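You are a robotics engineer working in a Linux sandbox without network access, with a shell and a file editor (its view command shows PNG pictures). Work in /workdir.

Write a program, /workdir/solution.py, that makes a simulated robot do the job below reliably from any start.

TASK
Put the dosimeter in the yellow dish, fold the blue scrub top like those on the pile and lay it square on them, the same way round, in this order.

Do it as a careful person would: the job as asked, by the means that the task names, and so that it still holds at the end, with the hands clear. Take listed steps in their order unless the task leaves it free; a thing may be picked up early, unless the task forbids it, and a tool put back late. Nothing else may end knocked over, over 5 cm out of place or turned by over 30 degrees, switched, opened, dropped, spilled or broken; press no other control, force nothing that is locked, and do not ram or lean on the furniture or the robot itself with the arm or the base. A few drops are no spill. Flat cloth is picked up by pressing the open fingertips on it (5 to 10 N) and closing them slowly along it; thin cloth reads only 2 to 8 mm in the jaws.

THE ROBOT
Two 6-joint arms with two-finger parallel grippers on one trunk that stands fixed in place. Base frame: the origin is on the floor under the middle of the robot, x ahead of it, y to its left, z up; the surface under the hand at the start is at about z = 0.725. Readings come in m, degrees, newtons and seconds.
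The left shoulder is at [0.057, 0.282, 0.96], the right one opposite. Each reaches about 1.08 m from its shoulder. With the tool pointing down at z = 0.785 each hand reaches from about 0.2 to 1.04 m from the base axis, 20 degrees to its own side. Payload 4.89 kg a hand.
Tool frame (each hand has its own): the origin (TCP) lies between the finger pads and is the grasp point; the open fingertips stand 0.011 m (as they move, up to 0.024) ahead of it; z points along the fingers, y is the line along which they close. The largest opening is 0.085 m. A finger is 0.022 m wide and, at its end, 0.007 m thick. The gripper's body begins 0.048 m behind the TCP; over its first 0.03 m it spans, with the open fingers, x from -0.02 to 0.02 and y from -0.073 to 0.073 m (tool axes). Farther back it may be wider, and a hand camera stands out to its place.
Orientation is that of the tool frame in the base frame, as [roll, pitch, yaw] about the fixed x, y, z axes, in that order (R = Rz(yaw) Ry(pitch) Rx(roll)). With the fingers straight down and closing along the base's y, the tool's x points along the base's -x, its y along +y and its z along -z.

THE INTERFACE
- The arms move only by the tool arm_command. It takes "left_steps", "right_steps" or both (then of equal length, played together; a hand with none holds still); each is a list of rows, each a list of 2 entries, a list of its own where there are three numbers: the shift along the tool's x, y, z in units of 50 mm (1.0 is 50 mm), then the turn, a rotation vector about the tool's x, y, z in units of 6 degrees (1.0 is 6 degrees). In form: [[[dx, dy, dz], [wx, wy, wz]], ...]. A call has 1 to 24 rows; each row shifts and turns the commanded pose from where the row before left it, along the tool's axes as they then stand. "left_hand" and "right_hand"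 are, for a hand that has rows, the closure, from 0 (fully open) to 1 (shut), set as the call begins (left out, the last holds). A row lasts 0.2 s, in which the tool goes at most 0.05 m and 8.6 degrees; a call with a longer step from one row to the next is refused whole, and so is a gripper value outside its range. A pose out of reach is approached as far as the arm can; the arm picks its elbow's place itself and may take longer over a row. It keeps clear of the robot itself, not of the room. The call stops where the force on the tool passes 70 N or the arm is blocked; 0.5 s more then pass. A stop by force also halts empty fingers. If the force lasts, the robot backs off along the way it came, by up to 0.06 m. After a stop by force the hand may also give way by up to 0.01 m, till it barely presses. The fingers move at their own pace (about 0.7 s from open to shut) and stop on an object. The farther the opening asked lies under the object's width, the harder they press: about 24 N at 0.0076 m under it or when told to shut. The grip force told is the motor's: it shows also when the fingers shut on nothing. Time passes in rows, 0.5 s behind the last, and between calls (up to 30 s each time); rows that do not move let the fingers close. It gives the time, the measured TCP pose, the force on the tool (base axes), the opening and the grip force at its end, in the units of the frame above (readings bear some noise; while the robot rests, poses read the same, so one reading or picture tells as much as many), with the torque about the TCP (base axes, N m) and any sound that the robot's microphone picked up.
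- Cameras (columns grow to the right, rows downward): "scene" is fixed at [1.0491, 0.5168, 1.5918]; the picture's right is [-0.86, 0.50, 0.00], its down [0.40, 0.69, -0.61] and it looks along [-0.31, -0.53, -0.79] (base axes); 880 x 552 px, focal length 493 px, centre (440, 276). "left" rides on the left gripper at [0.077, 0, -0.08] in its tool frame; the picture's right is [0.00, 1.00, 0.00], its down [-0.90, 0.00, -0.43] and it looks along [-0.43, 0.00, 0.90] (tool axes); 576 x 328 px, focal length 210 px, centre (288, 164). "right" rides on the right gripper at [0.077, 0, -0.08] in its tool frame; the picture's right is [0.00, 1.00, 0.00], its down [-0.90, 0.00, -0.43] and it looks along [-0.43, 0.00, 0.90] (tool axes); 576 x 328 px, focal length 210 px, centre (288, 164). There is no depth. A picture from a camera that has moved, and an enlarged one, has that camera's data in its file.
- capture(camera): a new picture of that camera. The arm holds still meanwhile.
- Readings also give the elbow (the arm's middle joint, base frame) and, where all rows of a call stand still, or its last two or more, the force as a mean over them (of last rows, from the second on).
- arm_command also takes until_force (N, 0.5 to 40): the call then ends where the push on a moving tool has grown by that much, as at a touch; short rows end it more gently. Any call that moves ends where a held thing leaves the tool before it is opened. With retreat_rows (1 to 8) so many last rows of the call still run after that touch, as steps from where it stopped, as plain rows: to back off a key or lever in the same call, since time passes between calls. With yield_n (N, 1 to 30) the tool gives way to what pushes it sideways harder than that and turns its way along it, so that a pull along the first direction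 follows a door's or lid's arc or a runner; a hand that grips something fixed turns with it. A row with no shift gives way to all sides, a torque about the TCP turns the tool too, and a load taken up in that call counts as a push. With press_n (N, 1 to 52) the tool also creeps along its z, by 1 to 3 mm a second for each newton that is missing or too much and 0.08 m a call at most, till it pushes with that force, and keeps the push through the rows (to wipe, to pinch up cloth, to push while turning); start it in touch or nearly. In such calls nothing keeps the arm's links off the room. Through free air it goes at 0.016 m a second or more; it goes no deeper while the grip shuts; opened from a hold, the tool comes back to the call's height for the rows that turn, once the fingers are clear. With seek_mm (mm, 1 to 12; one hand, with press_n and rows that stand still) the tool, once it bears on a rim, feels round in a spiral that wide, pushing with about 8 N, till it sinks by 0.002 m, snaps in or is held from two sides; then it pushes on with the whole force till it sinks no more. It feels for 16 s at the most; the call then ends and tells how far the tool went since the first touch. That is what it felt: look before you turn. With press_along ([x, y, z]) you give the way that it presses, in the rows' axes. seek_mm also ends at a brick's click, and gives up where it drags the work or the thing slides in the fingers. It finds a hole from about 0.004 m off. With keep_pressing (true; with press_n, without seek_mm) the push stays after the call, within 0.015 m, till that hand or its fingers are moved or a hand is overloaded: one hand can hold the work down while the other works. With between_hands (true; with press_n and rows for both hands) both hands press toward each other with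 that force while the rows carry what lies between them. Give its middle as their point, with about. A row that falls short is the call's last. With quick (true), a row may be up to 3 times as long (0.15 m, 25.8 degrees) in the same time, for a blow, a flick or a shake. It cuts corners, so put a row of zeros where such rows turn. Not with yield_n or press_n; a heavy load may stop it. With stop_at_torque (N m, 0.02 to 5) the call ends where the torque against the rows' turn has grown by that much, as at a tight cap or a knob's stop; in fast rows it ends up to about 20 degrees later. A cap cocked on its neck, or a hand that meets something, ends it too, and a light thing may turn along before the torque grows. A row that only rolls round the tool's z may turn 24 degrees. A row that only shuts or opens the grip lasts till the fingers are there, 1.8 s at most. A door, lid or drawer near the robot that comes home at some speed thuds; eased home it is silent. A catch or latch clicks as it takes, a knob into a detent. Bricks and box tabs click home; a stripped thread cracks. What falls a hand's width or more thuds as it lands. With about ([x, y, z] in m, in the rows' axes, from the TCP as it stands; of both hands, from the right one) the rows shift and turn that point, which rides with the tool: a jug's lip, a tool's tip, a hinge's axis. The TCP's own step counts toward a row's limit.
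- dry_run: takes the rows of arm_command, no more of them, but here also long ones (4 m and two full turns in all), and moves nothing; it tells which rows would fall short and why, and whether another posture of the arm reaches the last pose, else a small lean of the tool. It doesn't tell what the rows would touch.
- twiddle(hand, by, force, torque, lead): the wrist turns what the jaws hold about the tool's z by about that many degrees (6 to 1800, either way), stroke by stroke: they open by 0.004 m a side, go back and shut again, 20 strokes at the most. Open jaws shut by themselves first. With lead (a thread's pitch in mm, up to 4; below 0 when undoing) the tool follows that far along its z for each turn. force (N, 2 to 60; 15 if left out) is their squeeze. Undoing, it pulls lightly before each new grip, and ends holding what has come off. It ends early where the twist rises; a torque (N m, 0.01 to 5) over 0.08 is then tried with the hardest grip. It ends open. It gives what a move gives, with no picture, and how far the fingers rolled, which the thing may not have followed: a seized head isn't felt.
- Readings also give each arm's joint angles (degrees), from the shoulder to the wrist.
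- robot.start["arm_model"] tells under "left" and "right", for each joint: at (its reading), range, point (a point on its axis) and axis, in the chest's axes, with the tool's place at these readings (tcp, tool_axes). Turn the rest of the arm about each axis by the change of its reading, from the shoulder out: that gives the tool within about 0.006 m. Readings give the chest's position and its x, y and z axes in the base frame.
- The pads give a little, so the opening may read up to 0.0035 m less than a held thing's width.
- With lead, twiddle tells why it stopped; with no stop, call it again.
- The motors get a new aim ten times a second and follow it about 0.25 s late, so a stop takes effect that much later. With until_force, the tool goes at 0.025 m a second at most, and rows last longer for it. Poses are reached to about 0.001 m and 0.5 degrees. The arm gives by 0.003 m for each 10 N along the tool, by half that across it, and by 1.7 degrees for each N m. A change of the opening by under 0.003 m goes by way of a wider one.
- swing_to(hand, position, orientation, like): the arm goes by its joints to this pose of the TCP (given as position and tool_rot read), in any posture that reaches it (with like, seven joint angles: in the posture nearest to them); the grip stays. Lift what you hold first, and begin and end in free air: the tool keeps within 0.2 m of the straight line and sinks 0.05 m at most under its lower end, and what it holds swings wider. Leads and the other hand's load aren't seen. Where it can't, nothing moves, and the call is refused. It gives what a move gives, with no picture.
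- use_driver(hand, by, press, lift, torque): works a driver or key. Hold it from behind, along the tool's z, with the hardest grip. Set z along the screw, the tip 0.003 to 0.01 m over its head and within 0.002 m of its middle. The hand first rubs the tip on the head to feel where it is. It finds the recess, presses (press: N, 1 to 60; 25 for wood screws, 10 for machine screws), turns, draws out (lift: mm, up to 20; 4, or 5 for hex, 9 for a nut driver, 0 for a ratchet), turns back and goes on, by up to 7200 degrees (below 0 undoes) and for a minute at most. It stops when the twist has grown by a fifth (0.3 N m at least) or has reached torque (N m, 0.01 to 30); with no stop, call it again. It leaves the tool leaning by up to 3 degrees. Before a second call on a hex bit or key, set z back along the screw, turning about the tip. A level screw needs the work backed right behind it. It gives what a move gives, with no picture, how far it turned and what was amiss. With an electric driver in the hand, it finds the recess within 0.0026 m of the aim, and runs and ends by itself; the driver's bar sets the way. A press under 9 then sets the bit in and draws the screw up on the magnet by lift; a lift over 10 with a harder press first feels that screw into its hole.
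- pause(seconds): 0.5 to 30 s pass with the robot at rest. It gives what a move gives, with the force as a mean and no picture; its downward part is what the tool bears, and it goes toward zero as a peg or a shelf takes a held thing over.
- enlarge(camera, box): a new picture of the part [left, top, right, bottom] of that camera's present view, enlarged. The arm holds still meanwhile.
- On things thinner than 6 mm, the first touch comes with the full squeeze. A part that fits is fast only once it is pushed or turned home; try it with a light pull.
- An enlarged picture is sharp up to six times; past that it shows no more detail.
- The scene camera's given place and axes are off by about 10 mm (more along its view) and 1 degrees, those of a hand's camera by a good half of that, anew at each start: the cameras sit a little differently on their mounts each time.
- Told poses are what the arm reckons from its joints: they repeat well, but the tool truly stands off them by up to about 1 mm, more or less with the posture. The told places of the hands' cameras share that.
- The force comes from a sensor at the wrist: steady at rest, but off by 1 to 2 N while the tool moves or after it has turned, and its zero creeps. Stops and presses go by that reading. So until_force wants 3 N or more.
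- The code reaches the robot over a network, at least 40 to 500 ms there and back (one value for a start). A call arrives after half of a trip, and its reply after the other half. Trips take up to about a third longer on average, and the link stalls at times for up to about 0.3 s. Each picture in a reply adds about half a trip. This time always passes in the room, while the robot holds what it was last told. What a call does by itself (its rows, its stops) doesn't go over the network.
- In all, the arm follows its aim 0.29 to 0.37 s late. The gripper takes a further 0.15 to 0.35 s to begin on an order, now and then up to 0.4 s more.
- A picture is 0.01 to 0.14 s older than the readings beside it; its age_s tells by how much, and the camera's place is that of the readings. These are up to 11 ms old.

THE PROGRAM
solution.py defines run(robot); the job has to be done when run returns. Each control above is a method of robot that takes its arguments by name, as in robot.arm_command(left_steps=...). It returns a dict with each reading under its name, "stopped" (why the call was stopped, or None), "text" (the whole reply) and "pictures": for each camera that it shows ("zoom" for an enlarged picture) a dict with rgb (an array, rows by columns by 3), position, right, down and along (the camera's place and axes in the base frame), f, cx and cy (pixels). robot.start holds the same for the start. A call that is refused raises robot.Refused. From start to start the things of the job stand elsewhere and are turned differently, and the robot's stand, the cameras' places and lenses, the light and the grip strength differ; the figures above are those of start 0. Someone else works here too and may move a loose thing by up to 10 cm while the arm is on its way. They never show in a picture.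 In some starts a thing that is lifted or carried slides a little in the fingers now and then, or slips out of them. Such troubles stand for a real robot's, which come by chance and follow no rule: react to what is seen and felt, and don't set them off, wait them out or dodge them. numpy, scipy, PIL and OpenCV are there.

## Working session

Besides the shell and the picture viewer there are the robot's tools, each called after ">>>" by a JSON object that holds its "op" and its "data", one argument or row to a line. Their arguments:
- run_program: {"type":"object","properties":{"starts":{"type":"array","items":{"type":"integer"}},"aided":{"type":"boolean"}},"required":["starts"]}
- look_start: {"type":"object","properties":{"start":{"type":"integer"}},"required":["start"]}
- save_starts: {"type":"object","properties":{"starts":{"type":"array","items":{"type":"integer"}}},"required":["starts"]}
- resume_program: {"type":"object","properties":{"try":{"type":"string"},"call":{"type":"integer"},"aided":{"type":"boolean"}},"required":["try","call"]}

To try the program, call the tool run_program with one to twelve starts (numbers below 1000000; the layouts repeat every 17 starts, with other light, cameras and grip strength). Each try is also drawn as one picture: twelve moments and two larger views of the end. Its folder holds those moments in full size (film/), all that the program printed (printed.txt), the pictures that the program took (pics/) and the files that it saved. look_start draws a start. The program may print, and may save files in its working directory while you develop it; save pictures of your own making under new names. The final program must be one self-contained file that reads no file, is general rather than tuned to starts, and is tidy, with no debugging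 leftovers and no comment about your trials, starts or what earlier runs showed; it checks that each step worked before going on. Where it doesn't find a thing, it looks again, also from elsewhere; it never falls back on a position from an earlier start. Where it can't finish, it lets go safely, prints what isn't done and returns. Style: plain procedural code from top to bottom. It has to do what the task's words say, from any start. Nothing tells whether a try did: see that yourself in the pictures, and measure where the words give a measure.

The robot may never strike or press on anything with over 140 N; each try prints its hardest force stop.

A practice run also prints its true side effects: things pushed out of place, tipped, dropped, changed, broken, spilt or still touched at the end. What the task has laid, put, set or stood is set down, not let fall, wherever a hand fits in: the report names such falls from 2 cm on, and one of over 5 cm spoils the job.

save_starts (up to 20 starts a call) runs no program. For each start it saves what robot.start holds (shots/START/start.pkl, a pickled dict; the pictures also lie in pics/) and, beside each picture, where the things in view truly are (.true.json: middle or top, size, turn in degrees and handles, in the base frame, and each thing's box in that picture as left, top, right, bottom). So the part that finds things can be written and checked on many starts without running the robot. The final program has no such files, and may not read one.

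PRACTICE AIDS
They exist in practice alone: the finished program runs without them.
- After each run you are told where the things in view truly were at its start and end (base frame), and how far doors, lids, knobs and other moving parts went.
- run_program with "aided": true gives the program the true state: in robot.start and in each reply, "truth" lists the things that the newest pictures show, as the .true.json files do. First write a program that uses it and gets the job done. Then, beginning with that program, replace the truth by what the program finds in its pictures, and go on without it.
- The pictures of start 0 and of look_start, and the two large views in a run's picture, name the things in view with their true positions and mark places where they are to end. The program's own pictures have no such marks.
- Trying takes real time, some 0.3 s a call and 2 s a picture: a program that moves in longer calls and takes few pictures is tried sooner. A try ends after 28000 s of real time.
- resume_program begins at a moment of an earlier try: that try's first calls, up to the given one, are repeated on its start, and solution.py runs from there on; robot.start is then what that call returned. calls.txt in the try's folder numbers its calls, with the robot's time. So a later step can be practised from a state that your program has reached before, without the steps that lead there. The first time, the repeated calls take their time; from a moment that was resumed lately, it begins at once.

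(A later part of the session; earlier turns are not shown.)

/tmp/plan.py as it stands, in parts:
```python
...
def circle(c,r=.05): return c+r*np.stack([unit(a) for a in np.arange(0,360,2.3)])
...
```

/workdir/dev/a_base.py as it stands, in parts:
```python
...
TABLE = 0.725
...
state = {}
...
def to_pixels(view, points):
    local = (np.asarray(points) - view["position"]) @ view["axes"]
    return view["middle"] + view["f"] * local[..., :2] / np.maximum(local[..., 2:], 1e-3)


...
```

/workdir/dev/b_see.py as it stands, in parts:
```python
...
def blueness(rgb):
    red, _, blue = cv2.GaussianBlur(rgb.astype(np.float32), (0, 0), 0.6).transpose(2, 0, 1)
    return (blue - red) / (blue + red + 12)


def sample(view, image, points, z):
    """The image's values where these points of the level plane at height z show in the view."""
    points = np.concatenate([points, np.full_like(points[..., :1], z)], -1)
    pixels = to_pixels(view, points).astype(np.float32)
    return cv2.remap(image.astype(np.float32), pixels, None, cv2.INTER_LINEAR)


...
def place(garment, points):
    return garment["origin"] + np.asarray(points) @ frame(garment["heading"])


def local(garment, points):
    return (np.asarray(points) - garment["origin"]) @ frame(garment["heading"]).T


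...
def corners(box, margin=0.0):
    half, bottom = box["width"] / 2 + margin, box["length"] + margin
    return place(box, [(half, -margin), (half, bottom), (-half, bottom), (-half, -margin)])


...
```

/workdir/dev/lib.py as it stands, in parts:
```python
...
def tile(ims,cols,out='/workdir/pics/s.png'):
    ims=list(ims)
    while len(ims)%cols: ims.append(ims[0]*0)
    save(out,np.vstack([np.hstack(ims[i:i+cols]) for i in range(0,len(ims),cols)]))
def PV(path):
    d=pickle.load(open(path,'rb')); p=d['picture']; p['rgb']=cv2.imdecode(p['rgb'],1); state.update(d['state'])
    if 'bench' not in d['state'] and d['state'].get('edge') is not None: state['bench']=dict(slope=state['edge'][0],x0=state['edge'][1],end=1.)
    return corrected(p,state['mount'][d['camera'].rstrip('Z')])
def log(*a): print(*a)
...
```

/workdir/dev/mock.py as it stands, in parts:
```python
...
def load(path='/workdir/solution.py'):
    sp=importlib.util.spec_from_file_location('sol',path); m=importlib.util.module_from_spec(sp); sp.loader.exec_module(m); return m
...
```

```bash
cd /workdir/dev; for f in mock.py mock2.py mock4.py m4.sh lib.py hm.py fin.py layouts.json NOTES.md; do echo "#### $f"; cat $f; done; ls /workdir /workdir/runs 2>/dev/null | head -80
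```

```text
#### mock.py
"""Kinematic stand-in for the robot: checks rows and reach, returns the start pictures."""
import sys, pickle, json, numpy as np, importlib.util
from scipy.spatial.transform import Rotation
def load(path='/workdir/solution.py'):
    sp=importlib.util.spec_from_file_location('sol',path); m=importlib.util.module_from_spec(sp); sp.loader.exec_module(m); return m
class Refused(Exception): pass
class Mock:
    Refused=Refused
    def __init__(s,m,start):
        s.m=m; s.start=pickle.load(open(f'/workdir/shots/{start}/start.pkl','rb'))
        s.start['truth']=sum([json.load(open(f'/workdir/shots/{start}/pics/000_{c}.true.json'))['things'] for c in ('scene','left','right')],[])
        s.r=dict(s.start); s.n=0
    def arm_command(s,**k):
        r=dict(s.r); m=s.m; s.n+=1; lens=set()
        for h in ('left','right'):
            rows=k.get(h+'_steps')
            if not rows:
                assert h+'_hand' not in k; continue
            lens.add(len(rows)); assert len(rows)<=24
            p=np.array(r[h+'_position']); R=Rotation.from_euler('xyz',r[h+'_tool_rot'],degrees=True); bad=None
            for i,(d,w) in enumerate(rows):
                q=3 if k.get('quick') else 1
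                assert np.linalg.norm(d)<=1.0*q and np.linalg.norm(w)*6<=8.6*q,(d,w)
                p=p+R.apply(np.array(d)*.05); R=R*Rotation.from_rotvec(np.array(w)*6,degrees=True)
                r[h+'_position']=p.tolist(); r[h+'_tool_rot']=R.as_euler('xyz',degrees=True).tolist()
                old=m.state['reply']; m.state['reply']=r; P=m.pose_of(h); m.state['reply']=old
                po=m.arm_posture(h,P); j=list(r[h+'_joint angles']); j[-1]=po['roll']; j[0]=po['roll']-m.SIDE[h]*P[5]; r[h+'_joint angles']=j
                if not m.reachable(h,P,0.002): bad=(i,P.round(2).tolist(),{a:np.round(b,3).tolist() for a,b in po.items()})
            if bad: print('  UNREACH',s.n,h,bad)
            if h+'_hand' in k: r[h+'_finger_gap']=max(0.004,0.085*(1-k[h+'_hand']))
        assert len(lens)==1
        r['t']+=0.2*lens.pop()+1.0; r['stopped']=None; s.r=r; return r
    def capture(s,camera): return dict(s.r)
    def pause(s,seconds): s.r=dict(s.r,t=s.r['t']+seconds); return s.r
if __name__=='__main__':
    import warnings; warnings.simplefilter('ignore')
    for st in sys.argv[1:]:
        m=load(); rb=Mock(m,int(st)); print('start',st); m.run(rb); print(' t',rb.r['t'])
#### mock2.py
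"""mock with a crude renderer: flat polygons"""
import sys; sys.path.insert(0,'/workdir/dev')
from mock import *
import cv2,os
os.makedirs('/tmp/mk',exist_ok=True); os.chdir('/tmp/mk'); os.system('rm -f *')
LAY=json.load(open('/workdir/dev/layouts.json'))
class M2(Mock):
    def __init__(s,m,st):
        super().__init__(m,st); s.l=LAY[str(st)]; s.dos=np.array(s.l['dos'][:2]); s.held=None
    def arm_command(s,**k):
        r=super().arm_command(**k)
        for h in ('left','right'):
            p=np.array(r[h+'_position'])
            if k.get(h+'_hand')==1 and np.linalg.norm(p[:2]-s.dos)<.03: s.held=h; r[h+'_finger_gap']=.031
            elif h+'_hand' in k and s.held==h: s.held=None; s.dos=p[:2]
        return r
    def render(s,cam,box=None):
        if cam=='scene': return s.start['pictures']['scene']
        R=Rotation.from_euler('xyz',s.r[cam+'_tool_rot'],degrees=True).as_matrix(); a=np.radians(25.5)
        p=dict(position=np.array(s.r[cam+'_position'])+R@[.077,0,-.08],right=R@[0,1,0],down=R@[-np.cos(a),0,-np.sin(a)],along=R@[-np.sin(a),0,np.cos(a)],f=210.,cx=288.,cy=164.,rgb=np.full((328,576,3),150,'u1'))
        if box: z=576/(box[2]-box[0]); assert box[0]>=0 and box[2]<=576 and box[1]>=0 and box[3]<=328; p.update(f=210*z,cx=(288-box[0])*z,cy=(164-box[1])*z)
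        v=s.m.corrected(p,np.array([.005,-.004,.008,.01,0,.005]))
        def rect(c,w,l,yaw,z,col):
            q=s.m.place({'origin':np.array(c[:2]),'heading':yaw},np.array([(1,1),(1,-1),(-1,-1),(-1,1)])*[w/2,l/2]); q=np.column_stack([q,[z]*4])
            if ((q-v['position'])@v['axes'])[:,2].min()>.02: cv2.fillConvexPoly(p['rgb'],(s.m.to_pixels(v,q)*16).astype('i4'),col,cv2.LINE_AA,4)
        for yy in np.arange(-.8,.9,.1): rect((s.l['xe']-.1,yy),.11,.2,0,.725,(100,100,100))
        rect(s.l['c'],.286,.36,s.l['yaw'],.76,(40,90,110)); rect(s.l['dish'],.1,.12,20,.747,(200,170,30)); rect(s.l['top'],.2,.2,30,.73,(40,90,110))
        rect(s.dos,.034,.058,30,.742,(20,20,20)); rect(s.dos,.028,.049,30,.742,(200,170,30))
        return p
    def capture(s,camera): return dict(s.r,pictures={camera:s.render(camera)})
    def enlarge(s,camera,box): return dict(s.r,pictures={'zoom':s.render(camera,box)})
for st in sys.argv[1:]:
    m=load(); rb=M2(m,int(st)); print('start',st); m.run(rb); print(' t',rb.r['t'])
#### mock4.py
"""reach test of the cloth actions over the layouts"""
import sys; args=sys.argv[1:]; sys.argv=sys.argv[:1]
exec(open('/workdir/dev/mock2.py').read())
import traceback,warnings,time; warnings.simplefilter('ignore')
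for st in args or range(17):
    l=LAY[str(st)]; l.setdefault('dos',[0.7,l['c'][1]+.25]); l.setdefault('dish',[0.7,l['c'][1]-.25]); l.setdefault('top',[0.85,l['c'][1]+.58])
    m=load(); rb=M2(m,int(st)); m.begin(rb); rb.dos=np.array([5,5.])
    S=m.state; S['edge']=np.array([0,l['xe']]); S['pile']={'origin':np.array(l['c'])+0.18*m.unit(l['yaw']),'heading':l['yaw'],'width':.28,'length':.36}
    ps=m.pile_side(); xe=l['xe']; print('== layout',st,'xe',xe,'ps %.2f'%ps,end=' ')
    def T(name,f,hold=None):
        t=rb.r['t']; c=time.time()
        try:
            r=f(); print(name,'%.0f/%.1f'%(rb.r['t']-t,time.time()-c),end=' '); return r
        except Exception as e:
            print('\n  FAIL',name,repr(e) if isinstance(e,m.Trouble) else repr(e)[:60], [x.lineno for x in traceback.extract_tb(sys.exc_info()[2])][2:4]); S['holding']=set(hold or [])
    def mk(h,o,keep=None):
        P=m.PATTERN.copy()
        if keep: P[:,1]=np.clip(P[:,1],*keep)
        return m.resampled(m.place({'heading':h,'origin':np.array(o)},np.vstack([P,P[:1]])),.002)
    df=m.drag_flat; last={}
    def df2(*a):
        r=df(*a); last.update(r); print('[%.2f %.0f]'%(r['origin'][0]-xe,r['heading']),end=''); return r
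    m.drag_flat=df2
    queue=[lambda:mk(-110,[xe+.1,ps+.08])*.5+.5*np.array([xe+.1,ps+.08]),lambda:mk(-130.,[xe+.25,ps+.2]),lambda:mk(-130.,[xe+.25,ps+.05]),lambda:mk(-117.,[xe+.25,ps+.1]),lambda:mk(-117.,[xe+.25,ps+.1]),lambda:mk(5,[xe+.8,ps+.44],(.2,1)),
           lambda:mk(last['heading'],m.place(last,(0,-.65))),lambda:mk(last['heading'],m.place(last,(0,-.36)),(0,.37))]
    lac=m.look_at_cloth
    def fake():
        r=lac(); return dict(r,outline=queue.pop(0)())
    faces=[False,True,True]
    def face(t,z):
        if len(faces)==2 and len(queue)==4: queue.pop(0)
        return t if faces.pop(0) else None
    mv=m.move
    m.move=lambda w,*a,**k: None if k.get('until_force')==3 else mv(w,*a,**k)
    m.look_at_cloth=fake; m.look_for_neckline=face
    S.update(slack=1.01,closing=0)
    top=T('open',lambda:m.open_out((np.array([xe+.2,ps+.4]),90)))
    T('S0',lambda:m.spread_from_sleeves(top))
    T('S180',m.spread_from_hem)
    r=T('T',m.fold_in_two)
    m.find_pile=lambda v:None
    T('push',m.bring_pile_in_reach)
    T('lay',lambda:m.lay_on_pile(*m.measure_folded(r)))
    T('views',m.side_views); T('back',m.put_pile_back)
    print()
#### m4.sh
cd /workdir; (python3 dev/mock4.py 0 1 2 3 4 5 6 7 8 > /tmp/m1.txt 2>&1 &  python3 dev/mock4.py 9 10 11 12 13 14 15 16 > /tmp/m2.txt 2>&1; wait); cut -c1-170 /tmp/m1.txt /tmp/m2.txt | head -45
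#### lib.py
import sys,glob,os; sys.path.insert(0,'/workdir/dev')
from vis import *
for _f in sorted(glob.glob('/workdir/dev/[a-d]_*.py')): exec(compile(open(_f).read(),_f,'exec'))
def V(path,mount=np.zeros(6)): return corrected(load(path),mount)
def top_image(v,z=TABLE,gain=1.4):
    im=np.clip(sample(v,v['rgb'],GRID,z)*gain,0,255).astype('u1'); return im
def draw(im,pts,col,closed=False): cv2.polylines(im,[to_cells(pts)],closed,col,1)
def draw_top(im,top,col=(255,0,0)):
    draw(im,place(top,np.vstack([HALF_TOP,HALF_TOP[::-1]*[-1,1]])),col)
def crop(im,y,half=0.55,text=''):
    c=int((y-GRID[0,0,1])/CELL); n=int(half/CELL); im=np.pad(im,((0,0),(n,n),(0,0)))[:400,c:c+2*n][::-1,::-1].copy()
    for i,t in enumerate(text.split('\n')): cv2.putText(im,t,(3,12+13*i),0,.42,(255,0,0),1)
    return im
def tile(ims,cols,out='/workdir/pics/s.png'):
    ims=list(ims)
    while len(ims)%cols: ims.append(ims[0]*0)
    save(out,np.vstack([np.hstack(ims[i:i+cols]) for i in range(0,len(ims),cols)]))
def PV(path):
    d=pickle.load(open(path,'rb')); p=d['picture']; p['rgb']=cv2.imdecode(p['rgb'],1); state.update(d['state'])
    if 'bench' not in d['state'] and d['state'].get('edge') is not None: state['bench']=dict(slope=state['edge'][0],x0=state['edge'][1],end=1.)
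    return corrected(p,state['mount'][d['camera'].rstrip('Z')])
def log(*a): print(*a)
def pile_side(): return max(corners(state["pile"])[:, 1].max(), min(-0.06,state['bench']['end']-.82))
#### hm.py
"""hm.py rundir...: height maps of the final lay"""
exec(open('/workdir/dev/lib.py').read())
import re,time
def height_map(views,pile,cell=0.002):
    pts=place(pile,np.stack(np.meshgrid(np.arange(0.19,-0.19,-cell),np.arange(-0.05,0.41,cell)),-1))
    zs=np.arange(0,0.12,0.002); grains=[]
    for v in views:
        g=np.log(v['rgb'].mean(2)+4); g=cv2.GaussianBlur(g,(0,0),0.8)-cv2.GaussianBlur(g,(0,0),3)
        grains.append(g/np.sqrt(cv2.GaussianBlur(g*g,(0,0),3)+1e-6))
    S=np.array([cv2.GaussianBlur(np.var([sample(v,g,pts,TABLE+z) for v,g in zip(views,grains)],0),(0,0),3) for z in zs])
    return pts,zs[S.argmin(0)],S.min(0)
if __name__=='__main__':
  ims=[]
  for d in sys.argv[1:]:
    txt=open(d+'/log.txt').read()
    if '<< lay_on_pile' not in txt: continue
    ns=re.findall(r'pic(\d+) rightZ',txt[txt.rindex('<< lay_on_pile'):])[:3]
    views=[PV(d+'/v%03d_rightZ.pkl'%int(n)) for n in ns]; t=time.time(); pts,H,c=height_map(views,state['pile']); print(d,time.time()-t,np.percentile(H[50:190,35:155],[2,25,50,75,98]))
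    im=cv2.applyColorMap(np.clip((H-.03)/.07*255,0,255).astype('u1'),cv2.COLORMAP_TURBO)[...,::-1]
    P=to_pixels(views[0],np.dstack([pts,H+TABLE])).astype('f4'); rgb=cv2.remap(views[0]['rgb'],P,None,1)
    for m in (im,rgb):
        m=cv2.resize(np.ascontiguousarray(m),None,fx=1.5,fy=1.5); q=local(state['pile'],corners(state['pile']))
        cv2.polylines(m,[np.round(np.column_stack([.19-q[:,0],q[:,1]+.05])*750).astype('i4')],True,(255,255,255),1); cv2.putText(m,d[5:],(3,12),0,.45,(255,0,0),1); ims.append(m)
  tile(ims,min(6,len(ims)))
#### fin.py
"""fin.py rundir...: S180 | T | final ortho with the pile's rectangle"""
exec(open('/workdir/dev/lib.py').read())
import re
def sharp(im):
    g=cv2.GaussianBlur(im.astype('f4'),(0,0),0.8); return np.clip(g+1.2*(g-cv2.GaussianBlur(g,(0,0),5)),0,255).astype('u1')
def ortho(v,c,hd,z,n=400,cell=0.0016):
    fr={'origin':c,'heading':hd}; a=(np.arange(n)-n/2)*cell
    P=place(fr,np.stack(np.meshgrid(-a,a),-1)); im=sample(v,v['rgb'],P,z); im=sharp(np.clip(im*205/np.percentile(im,85),0,255))
    px=lambda q:np.round(local(fr,np.array(q)[...,:2])*[-1,1]/cell+n/2).astype(np.int32)
    return im,px
def marks(im,px,seg):
    tr=state.get('truth',{}).get('blue scrub top'); t=''
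    if tr:
        for i,c in enumerate(tr['own_corners']+[tr['neck']]): cv2.circle(im,tuple(px(c)),3,[(255,0,0),(255,140,0),(255,255,0),(255,255,255),(255,0,255)][i],-1)
    for l in re.findall(r'call\d+ [^\n]*press_n',seg):
        for q in re.findall(r' ([lr]) \[([^\]]*)\].*? g([-\d.]+)',l):
            if float(q[2])<.02:
                cv2.drawMarker(im,tuple(px(tip_of(np.array(eval(q[1]),float)))),(0,0,0),0,9); t+=' %s%.1f'%(q[0],1000*float(q[2]))
    return t
ims=[]; only=sys.argv[1]=='-f'
for d in sys.argv[1+only:]:
    txt=open(d+'/log.txt').read(); name=d.split('/')[-1].replace('_start','.')
    for fn in () if only else ('spread_from_hem','measure_folded'):
        m=list(re.finditer(r'>> %s.*?pic(\d+) (left|right) (.*?)(?:>> look_at_cloth|\Z)'%fn,txt,re.S))
        if not m: ims.append(np.zeros((400,400,3),'u1')); continue
        m=m[-1]; v=PV(d+'/v%03d_%s.pkl'%(int(m[1]),m[2])); y=pile_side()+.28
        im,px=ortho(v,np.array([bench_edge(y)+.21,y]),0,TABLE+.004); t=marks(im,px,m[3])
        cv2.putText(im,name+' #'+m[1]+t,(3,12),0,.45,(200,0,0),1); ims.append(im)
    m=re.findall(r'<< lay_on_pile.*?pic(\d+) (right|left)Z',txt,re.S)
    if not m: ims.append(np.zeros((400,400,3),'u1')); continue
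    v=PV(d+'/v%03d_%sZ.pkl'%(int(m[-1][0]),m[-1][1])); p=state['pile']
    im,px=ortho(v,place(p,(0,p['length']/2)),p['heading'],TABLE+.045,cell=0.0012); marks(im,px,'')
    for mg,c in ((0,(0,200,0)),(0.015,(255,0,0)),(-.025,(255,160,0))): cv2.polylines(im,[px(corners(p,mg))],True,c,1)
    cv2.putText(im,name,(3,12),0,.45,(200,0,0),1); ims.append(im)
tile(ims,3)
#### layouts.json
{"0": {"c": [0.847, -0.222], "yaw": 4.0, "dish": [0.823, -0.502, 0.729], "dos": [0.78, 0.084, 0.733], "top": [0.915, 0.372, 0.764], "xe": 0.61}, "1": {"c": [0.854, -0.203], "yaw": 2.0, "dish": [0.819, -0.467, 0.729], "dos": [0.769, 0.104, 0.733], "top": [0.869, 0.298, 0.764], "xe": 0.61}, "2": {"c": [0.815, -0.097], "yaw": 3.0, "dish": [0.765, -0.341, 0.729], "dos": [0.772, 0.157, 0.733], "top": [0.78, 0.382, 0.764], "xe": 0.56}, "3": {"c": [0.82, -0.289], "yaw": -2.0, "dish": [0.789, -0.549, 0.729], "dos": [0.783, -0.059, 0.733], "top": [0.799, 0.213, 0.764], "xe": 0.56}, "4": {"c": [0.786, -0.095], "yaw": -2.0, "dish": [0.657, -0.351, 0.729], "dos": [0.672, 0.161, 0.733], "top": [0.86, 0.448, 0.764], "xe": 0.56}, "5": {"c": [0.927, -0.194], "yaw": -2.0, "dish": [0.778, -0.438, 0.729], "dos": [0.744, 0.053, 0.733], "top": [0.879, 0.447, 0.764], "xe": 0.61}, "7": {"c": [0.822, -0.468], "yaw": -5.0, "dish": [0.761, -0.738, 0.729], "dos": [0.713, -0.181, 0.733], "top": [0.86, 0.034, 0.764], "xe": 0.56}, "8": {"c": [0.793, -0.143], "yaw": 1.0, "dish": [0.697, -0.382, 0.729], "dos": [0.675, 0.074, 0.733], "top": [0.892, 0.46, 0.764], "xe": 0.56}, "9": {"c": [0.912, -0.308], "yaw": -5.0, "dish": [0.66, -0.578, 0.729], "dos": [0.644, -0.092, 0.733], "top": [0.893, 0.21, 0.764], "xe": 0.56}, "10": {"c": [0.854, -0.153], "yaw": 4.0, "dish": [0.808, -0.393, 0.729], "dos": [0.849, 0.108, 0.733], "top": [0.853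, 0.39, 0.764], "xe": 0.61}, "12": {"c": [0.833, -0.094], "yaw": -5.0, "dish": [0.766, -0.356, 0.729], "dos": [0.747, 0.132, 0.733], "top": [0.792, 0.503, 0.764], "xe": 0.56}, "13": {"c": [0.828, -0.488], "yaw": -3.0, "dish": [0.672, -0.759, 0.729], "dos": [0.765, -0.252, 0.733], "top": [0.847, 0.021, 0.764], "xe": 0.56}, "14": {"c": [0.871, -0.14], "yaw": 6.0, "dish": [0.76, -0.39, 0.729], "dos": [0.804, 0.18, 0.733], "top": [0.948, 0.441, 0.764], "xe": 0.61}, "15": {"c": [0.785, -0.094], "yaw": 3.0, "dish": [0.709, -0.34, 0.729], "dos": [0.653, 0.169, 0.733], "top": [0.884, 0.52, 0.764], "xe": 0.56}, "6": {"c": [0.87, -0.21], "yaw": 3, "xe": 0.61}, "11": {"c": [0.9, -0.17], "yaw": 1, "xe": 0.66}, "16": {"c": [0.86, -0.075], "yaw": 2, "xe": 0.56}}#### NOTES.md
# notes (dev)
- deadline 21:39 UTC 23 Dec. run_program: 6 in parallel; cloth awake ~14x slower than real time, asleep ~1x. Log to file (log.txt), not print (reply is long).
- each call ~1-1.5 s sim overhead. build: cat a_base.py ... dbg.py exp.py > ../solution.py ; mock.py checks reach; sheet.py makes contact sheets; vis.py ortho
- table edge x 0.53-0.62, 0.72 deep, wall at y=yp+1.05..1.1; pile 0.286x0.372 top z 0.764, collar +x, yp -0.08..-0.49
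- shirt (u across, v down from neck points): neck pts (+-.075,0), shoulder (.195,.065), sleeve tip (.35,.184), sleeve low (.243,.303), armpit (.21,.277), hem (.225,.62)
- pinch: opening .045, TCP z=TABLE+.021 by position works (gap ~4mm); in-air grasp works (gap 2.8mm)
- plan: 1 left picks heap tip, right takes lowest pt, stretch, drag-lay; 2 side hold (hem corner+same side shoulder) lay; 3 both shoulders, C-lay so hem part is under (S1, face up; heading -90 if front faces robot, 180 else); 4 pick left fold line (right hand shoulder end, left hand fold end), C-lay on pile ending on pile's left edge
/workdir:
__pycache__
dev
pics
runs
shots
solution.py
start0

/workdir/runs:
002_start4
003_start0
003_start1
003_start11
003_start12
003_start13
003_start14
003_start16
003_start2
003_start3
003_start5
003_start7
003_start9
004_start0
004_start1
004_start12
004_start13
004_start3
004_start4
005_start0
005_start1
005_start12
005_start3
005_start5
005_start8
006_start5
007_start5
008_start5
009_start5
010_start0
010_start1
010_start12
010_start3
010_start5
010_start8
011_start1
011_start12
011_start18
011_start3
011_start5
011_start8
012_start0
012_start1
012_start10
012_start12
012_start16
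012_start6
013_start17
013_start20
013_start21
013_start22
013_start28
013_start33
014_start19
014_start24
014_start26
014_start30
014_start31
014_start38
```

```bash
cd /workdir; ls runs/014_start38 | head -20; ls runs/014_start38/film | head -20; grep -n -A200 ">> lay_on_pile" runs/014_start38/log.txt | cut -c1-260 | head -50; python3 dev/fin.py runs/014_start38 runs/014_start26
```

```text
calls.txt
film
film.png
log.txt
pics
printed.txt
solution.py
v002_right.pkl
v004_right.pkl
v006_left.pkl
v008_left.pkl
v009_leftZ.pkl
v011_left.pkl
v012_leftZ.pkl
v014_left.pkl
v015_leftZ.pkl
v017_left.pkl
v018_leftZ.pkl
v020_left.pkl
v021_leftZ.pkl
00_0s.png
01_18s.png
02_35s.png
03_64s.png
04_81s.png
05_101s.png
06_125s.png
07_154s.png
08_183s.png
09_236s.png
10_264s.png
11_281s.png
225:[ 232.5  1590] >> lay_on_pile {'outline': '..', 'hand': 'left', 'origin': array([0.604, 0.39 ]), 'heading': 175.319, 'length': 0.361} {'origin': array([0.963, 0.346]), 'heading': 175.319, 'width': 0.495}
226-[ 232.5  1590] >> pinch {'left': [array([0.925, 0.199]), 265.319], 'right': [array([0.677, 0.234]), 265.319]} 0.06 [0, -15, 15, -30, 30, -45, 45] 190 0.727
227-[ 236.1  1593] call123 12r 3.6s l [0.895, 0.206, 0.874, 0, 0, -170] F[3.3, -3.0, -2.3] g0.0605 r [0.651, 0.212, 0.878, 12, -1, -5] F[-2.6, -0.9, 0.8] g0.0605 {'quick': True} 
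228-[ 238.0  1601] call124 6r 1.9s l [0.926, 0.199, 0.748, 0, 0, -169] F[3.3, -2.4, 3.1] g0.0605 r [0.673, 0.235, 0.75, 12, -1, -5] F[-2.3, -1.6, 7.2] g0.0608  
229-[ 240.4  1622] call125 2r 2.4s l [0.927, 0.199, 0.753, 1, 0, -170] F[2.5, -2.5, 7.4] g0.0308 r [0.673, 0.235, 0.754, 12, 0, -5] F[-0.2, -0.8, 7.1] g0.0283 {'press_n': 7} 
230-[ 246.3  1692] call126 2r 5.9s l [0.926, 0.199, 0.753, 0, 0, -170] F[2.3, -2.3, 6.3] g0.0073 r [0.673, 0.235, 0.756, 13, 0, -5] F[-0.7, -1.1, 6.5] g0.0064 {'press_n': 7} 
231-[ 246.3  1692] << pinch None
232-[ 252.6  1767] call127 24r 6.3s l [0.904, 0.329, 1.289, 30, -3, -143] F[1.1, -2.3, -0.2] g0.0064 r [0.67, 0.241, 1.29, 28, 31, 0] F[-1.4, 0.8, -1.1] g0.0053  
233-[ 259.1  1831] call128 24r 6.5s l [0.662, 0.124, 1.304, 5, -3, -16] F[1.4, -1.3, -1.4] g0.0059 r [0.857, -0.019, 1.3, 36, 18, 126] F[-0.2, 0.5, -1.6] g0.0053  
234-[ 261.0  1850] call129 6r 1.9s l [0.629, 0.003, 1.307, 10, -7, 16] F[3.6, -0.5, -0.7] g0.0059 r [0.87, -0.014, 1.306, 37, 19, 158] F[-2.0, 0.0, -0.7] g0.0053  
235-[ 261.0  1850] peek hang
236-[ 261.0  1853] pic130 scene ([[0.93, -0.006, 1.197], [0.975, -0.037, 0.961], [0.842, -0.033, 0.816], [0.838, 0.022, 1.119]], [0.943, -0.056, 1.18], 0.08, 1.321)
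237-[ 264.4  1893] call131 11r 3.4s l [0.619, -0.24, 1.072, 8, -9, 16] F[0.7, -0.2, -0.7] g0.0059 r [0.874, -0.252, 1.071, 0, 0, 158] F[-1.2, 0.7, -0.5] g0.0048  
238-[ 264.4  1893] peek bottom
239-[ 264.4  1895] pic132 scene ([[0.91, -0.243, 0.941], [0.949, -0.198, 0.765], [0.836, -0.059, 0.77], [0.814, -0.197, 0.877]], [0.933, -0.291, 0.927], 0.16, 1.072)
240-[ 269.4  1981] call133 14r 5.0s l [0.634, 0.043, 0.802, -2, -45, 16] F[0.4, -2.0, -2.5] g0.0048 r [0.878, 0.022, 0.811, 14, -6, 157] F[-1.1, -1.2, 1.2] g0.0053  
241-[ 269.4  1981] peek laid
242-[ 269.4  1984] pic134 scene ([[0.914, -0.077, 0.766], [0.949, -0.196, 0.766], [0.837, -0.059, 0.765], [0.828, -0.091, 0.783]], [0.948, -0.101, 0.768], 0.28, 0.819)
243-[ 273.7  2025] call135 9r 4.3s l [0.62, 0.081, 0.93, -2, -45, 16] F[-1.5, -2.3, -4.5] g0.0347 r [0.853, 0.018, 0.948, 14, -6, 157] F[0.1, 0.3, 0.2] g0.0353  
244-[ 273.7  2025] << lay_on_pile None
245-[ 276.8  2029] call136 12r 3.1s l [0.421, 0.42, 1.085, 0, 0, 0] F[-0.8, -0.7, -0.2] g0.0851 r [0.728, -0.106, 1.163, -4, 1, 0] F[-1.7, -1.7, 2.0] g0.0851 {'quick': True} 
246-[ 276.8  2030] pic137 right ([[0.915, -0.077, 0.766], [0.949, -0.196, 0.766], [0.837, -0.059, 0.765], [0.827, -0.093, 0.782]], [0.949, -0.102, 0.768], 0.29, 0.811)
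247-[ 276.8  2031] pic138 rightZ
248-[ 276.8  2032] pic139 scene ([[0.915, -0.077, 0.766], [0.949, -0.196, 0.766], [0.837, -0.059, 0.765], [0.827, -0.093, 0.782]], [0.949, -0.102, 0.768], 0.29, 0.811)
249-[ 276.8  2034] pic140 sceneZ
250-[ 276.8  2034] neckline 0.12257688 [-0.001 -0.003]
251-[ 276.8  2034] FINAL {'name': 'blue scrub top', 'centre': [0.777, -0.095, 0.775], 'corners': [[0.939, -0.254, 0.772], [0.933, 0.045, 0.779], [0.626, 0.044, 0.793], [0.621, -0.213, 0.808]], 'top_z': 0.811, 'own_corners': [[0.915, -0.077, 0.766], [0.949, -0.
252-[ 278.7  2035] call141 2r 1.9s l [0.42, 0.42, 1.085, 0, 0, 0] F[-0.7, -1.4, 0.4] g0.0851 r [0.699, -0.026, 1.163, -4, 1, 0] F[-1.9, -1.5, 1.4] g0.0851 {'quick': True} 
253-[ 278.7  2036] pic142 right ([[0.915, -0.077, 0.766], [0.949, -0.196, 0.766], [0.837, -0.059, 0.765], [0.827, -0.093, 0.782]], [0.949, -0.102, 0.768], 0.29, 0.811)
254-[ 278.7  2037] pic143 rightZ
255-[ 280.9  2040] call144 2r 2.2s l [0.421, 0.421, 1.085, 0, 0, 0] F[-1.5, -0.3, 0.3] g0.0851 r [0.698, -0.185, 1.162, -4, 2, 0] F[-1.5, -0.9, 1.4] g0.0851 {'quick': True} 
256-[ 280.9  2041] pic145 right ([[0.915, -0.077, 0.766], [0.949, -0.196, 0.766], [0.837, -0.059, 0.765], [0.827, -0.093, 0.782]], [0.949, -0.102, 0.768], 0.29, 0.811)
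257-[ 280.9  2042] pic146 rightZ
```

View /workdir/pics/s.png

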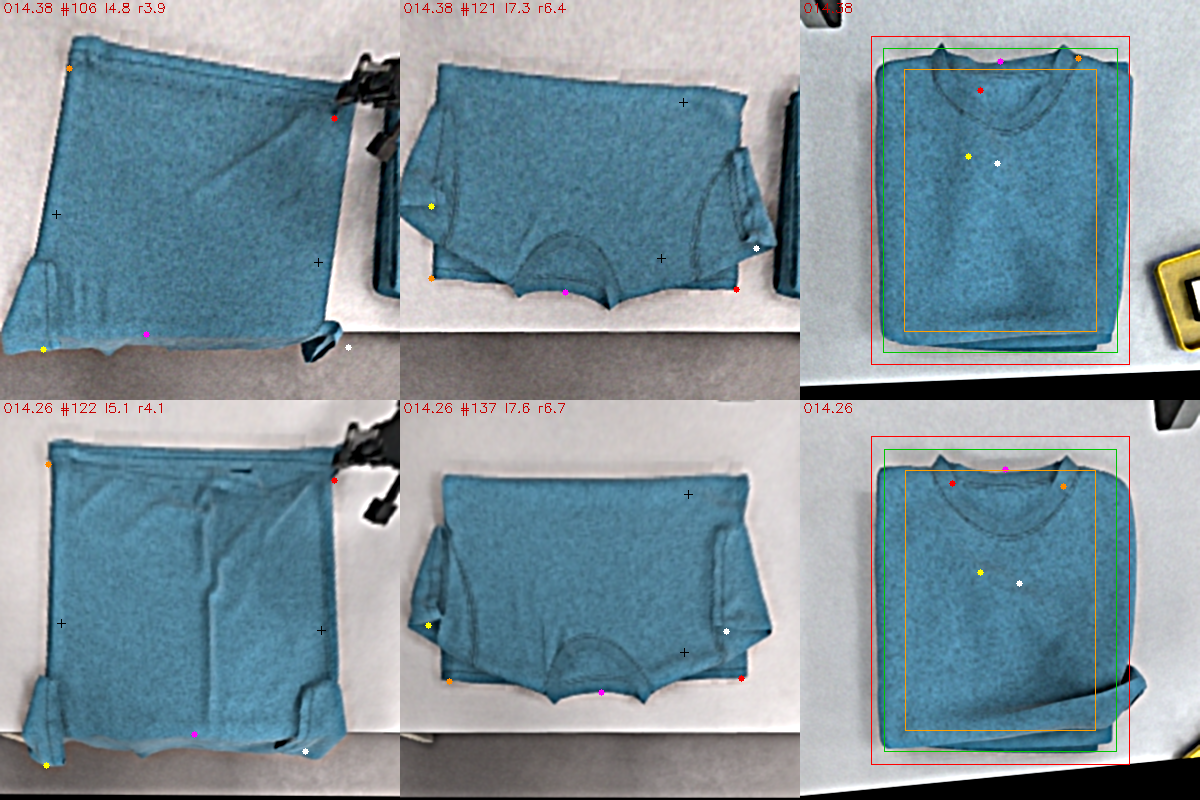

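```bash
cd /workdir; python3 dev/hm.py runs/014_start38 runs/014_start26 runs/013_start* 2>&1 | tail -8
```

```text
runs/014_start38 0.46267104148864746 [0.05  0.058 0.062 0.066 0.08 ]
runs/014_start26 0.5046854019165039 [0.048 0.056 0.06  0.066 0.09 ]
runs/013_start17 0.1654362678527832 [0. 0. 0. 0. 0.]
runs/013_start20 0.14301800727844238 [0. 0. 0. 0. 0.]
runs/013_start22 0.14143657684326172 [0. 0. 0. 0. 0.]
runs/013_start28 0.14371681213378906 [0. 0. 0. 0. 0.]
runs/013_start33 0.1441669464111328 [0. 0. 0. 0. 0.]
```

View /workdir/pics/s.png

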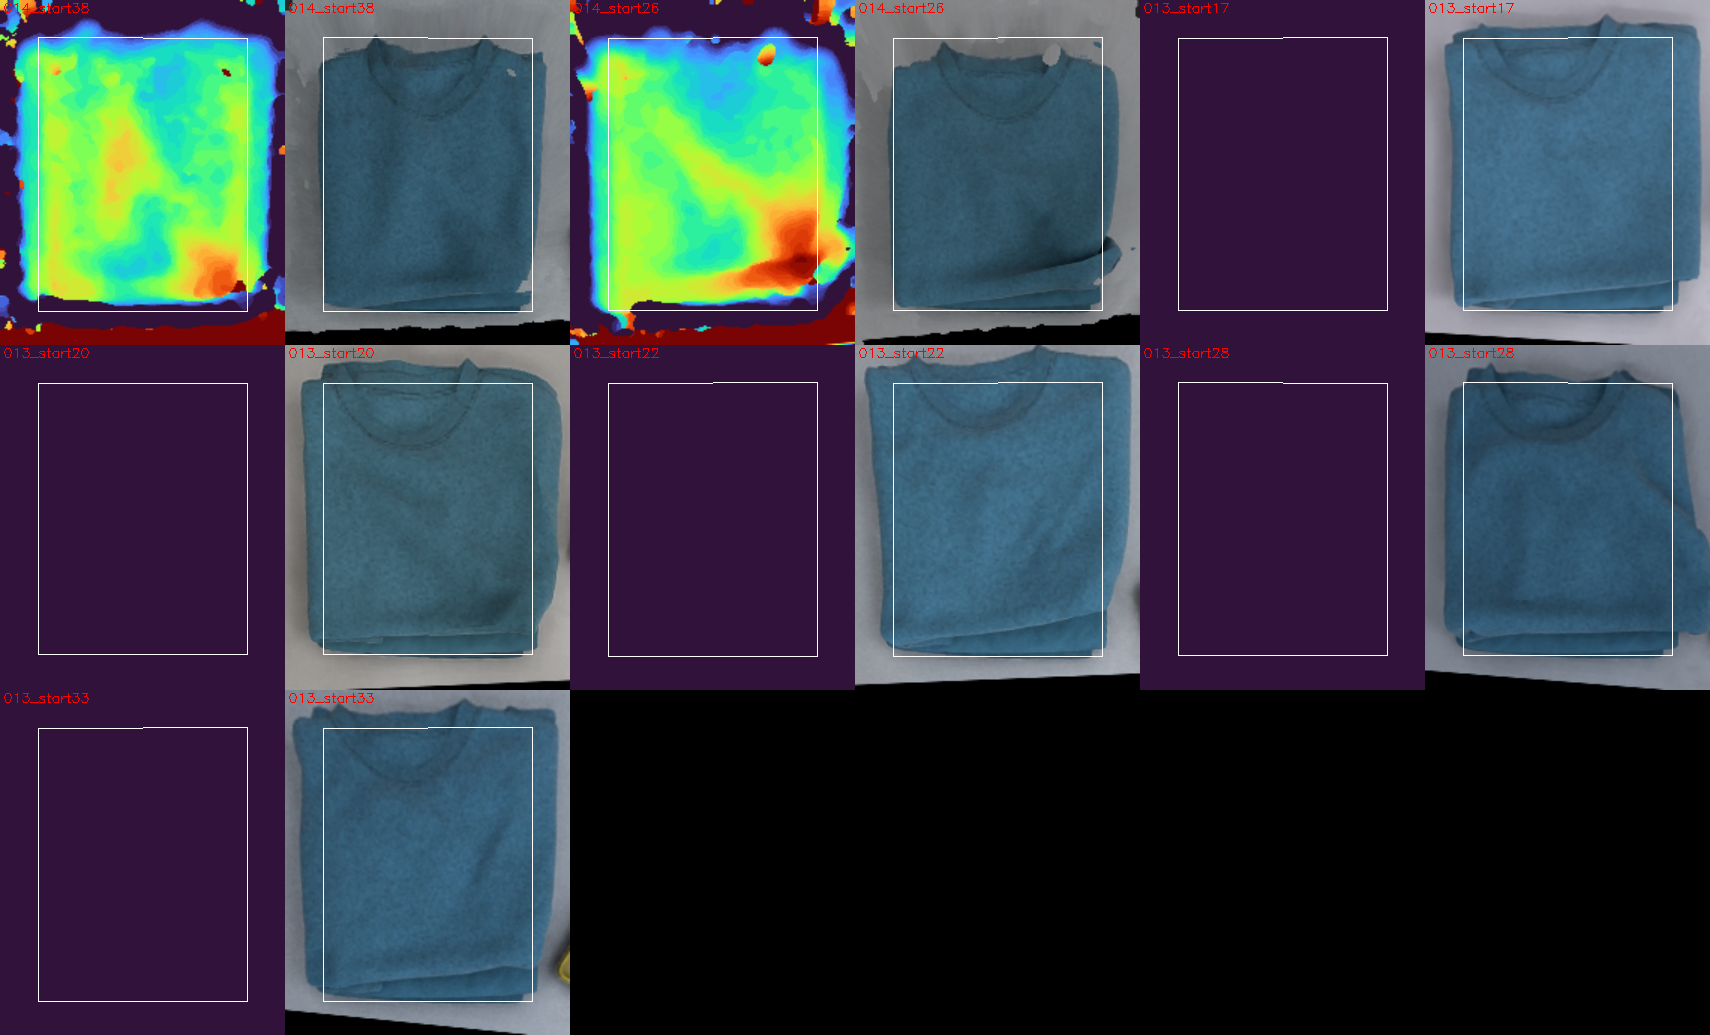

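```bash
cd /workdir; cat > dev/hm2.py <<'EOF'
"""hm2.py rundir...: height maps of the final lay"""
exec(open('/workdir/dev/lib.py').read())
import re,time
def grain(view):
    cloth = ndimage.binary_erosion(cloth_mask(view["rgb"]), iterations=2)
    shade = np.log(view["rgb"].mean(2) + 4) * cloth
    fine, coarse = (ndimage.gaussian_filter(shade, blur) / (ndimage.gaussian_filter(1.0 * cloth, blur) + 1e-6) for blur in (0.8, 3))
    detail = (fine - coarse) * cloth
    return detail / np.sqrt(ndimage.gaussian_filter(detail ** 2, 3) + 1e-6)
def cloth_mask(rgb):
    b=blueness(rgb); return b-np.percentile(b,35)>0.13
def height_map(views,pile,cell=0.002):
    pts=place(pile,np.stack(np.meshgrid(np.arange(0.19,-0.19,-cell),np.arange(-0.05,0.41,cell)),-1))
    zs=np.arange(0,0.13,0.002); grains=[grain(v) for v in views]; S=[]
    for z in zs:
        a,b,c=(sample(v,g,pts,TABLE+z) for v,g in zip(views,grains))
        S.append(cv2.GaussianBlur(a*b+b*c+a*c,(0,0),2.5)/3)
    S=np.array(S)
    return pts,zs[S.argmax(0)],S.max(0)
if __name__=='__main__':
  ims=[]
  for d in sys.argv[1:]:
    txt=open(d+'/log.txt').read()
    if '<< lay_on_pile' not in txt: continue
    ns=re.findall(r'pic(\d+) rightZ',txt[txt.rindex('<< lay_on_pile'):])[:3]
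    views=[PV(d+'/v%03d_rightZ.pkl'%int(n)) for n in ns]; t=time.time(); pts,H,c=height_map(views,state['pile']); print(d,time.time()-t,np.percentile(H[50:190,35:155],[2,25,50,75,98]),np.percentile(c[50:190,35:155],[.1,2,25,50,75,98]))
    im=cv2.applyColorMap(np.clip((H-.02)/.08*255,0,255).astype('u1'),cv2.COLORMAP_TURBO)[...,::-1]*(c>.5*np.median(c[50:190,35:155]))[...,None]
    P=to_pixels(views[0],np.dstack([pts,H+TABLE])).astype('f4'); rgb=cv2.remap(views[0]['rgb'],P,None,1)
    for m in (im,rgb,np.dstack([np.clip(c*255,0,255).astype('u1')]*3)):
        m=cv2.resize(np.ascontiguousarray(m),None,fx=2,fy=2); q=local(state['pile'],corners(state['pile']))
        cv2.polylines(m,[np.round(np.column_stack([.19-q[:,0],q[:,1]+.05])*1000).astype('i4')],True,(255,255,255),1); cv2.putText(m,d[5:],(3,12),0,.45,(255,0,0),1); ims.append(m)
        for q in local(state['pile'],np.array(state['truth']['blue scrub top']['corners'])[:,:2]): cv2.circle(m,(int((.19-q[0])*1000),int((q[1]+.05)*1000)),3,(255,0,255),-1)
  tile(ims,3)
EOF
python3 dev/hm2.py runs/014_start38 runs/014_start26; grep FINAL runs/014_start38/log.txt; python3 - <<'EOF'
import pickle
d=pickle.load(open('/workdir/runs/014_start38/v137_right.pkl','rb'))
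for k,v in d['state']['truth'].items(): print(v)
print(d['state']['pile'])
EOF
```

```text
runs/014_start38 0.5428264141082764 [0.05  0.056 0.062 0.066 0.08 ] [0.20896448 0.308636   0.45819324 0.53176117 0.60729747 0.78965731]
runs/014_start26 0.5017006397247314 [0.048 0.056 0.062 0.066 0.09 ] [0.30926302 0.40165303 0.56306362 0.64037138 0.71509027 0.87297619]
[ 276.8  2034] FINAL {'name': 'blue scrub top', 'centre': [0.777, -0.095, 0.775], 'corners': [[0.939, -0.254, 0.772], [0.933, 0.045, 0.779], [0.626, 0.044, 0.793], [0.621, -0.213, 0.808]], 'top_z': 0.811, 'own_corners': [[0.915, -0.077, 0.766], [0.949, -0.196, 0.766], [0.837, -0.059, 0.765], [0.827, -0.093, 0.782]], 'lies_open': 0.29, 'neck': [0.949, -0.102, 0.768]}
{'name': 'blue scrub top', 'centre': [0.777, -0.095, 0.775], 'corners': [[0.939, -0.254, 0.772], [0.933, 0.045, 0.779], [0.626, 0.044, 0.793], [0.621, -0.213, 0.808]], 'top_z': 0.811, 'own_corners': [[0.915, -0.077, 0.766], [0.949, -0.196, 0.766], [0.837, -0.059, 0.765], [0.827, -0.093, 0.782]], 'lies_open': 0.29, 'neck': [0.949, -0.102, 0.768]}
{'name': 'dosimeter dish', 'top': [0.657, -0.351, 0.729], 'size': [0.094, 0.114], 'yaw': -74.0}
{'name': 'dosimeter', 'centre': [0.656, -0.35, 0.737], 'size': [0.032, 0.056, 0.017], 'yaw': -77.0, 'tilt': 0, 'foot_top_z': [0.729, 0.746]}
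{'name': 'folded blue scrub top', 'centre': [0.791, -0.095, 0.734], 'size': [0.286, 0.372, 0.02], 'yaw': -95.0, 'tilt': 0, 'foot_top_z': [0.721, 0.747]}
{'name': 'yellow dish', 'centre': [0.657, -0.351, 0.736], 'size': [0.1, 0.12, 0.022], 'yaw': -74.0, 'tilt': 0, 'foot_top_z': [0.725, 0.747]}
{'origin': array([ 0.96446456, -0.10250334]), 'heading': np.float64(-2.291557185955059), 'width': np.float64(0.27982711855571013), 'length': np.float64(0.3644651675649416)}
```

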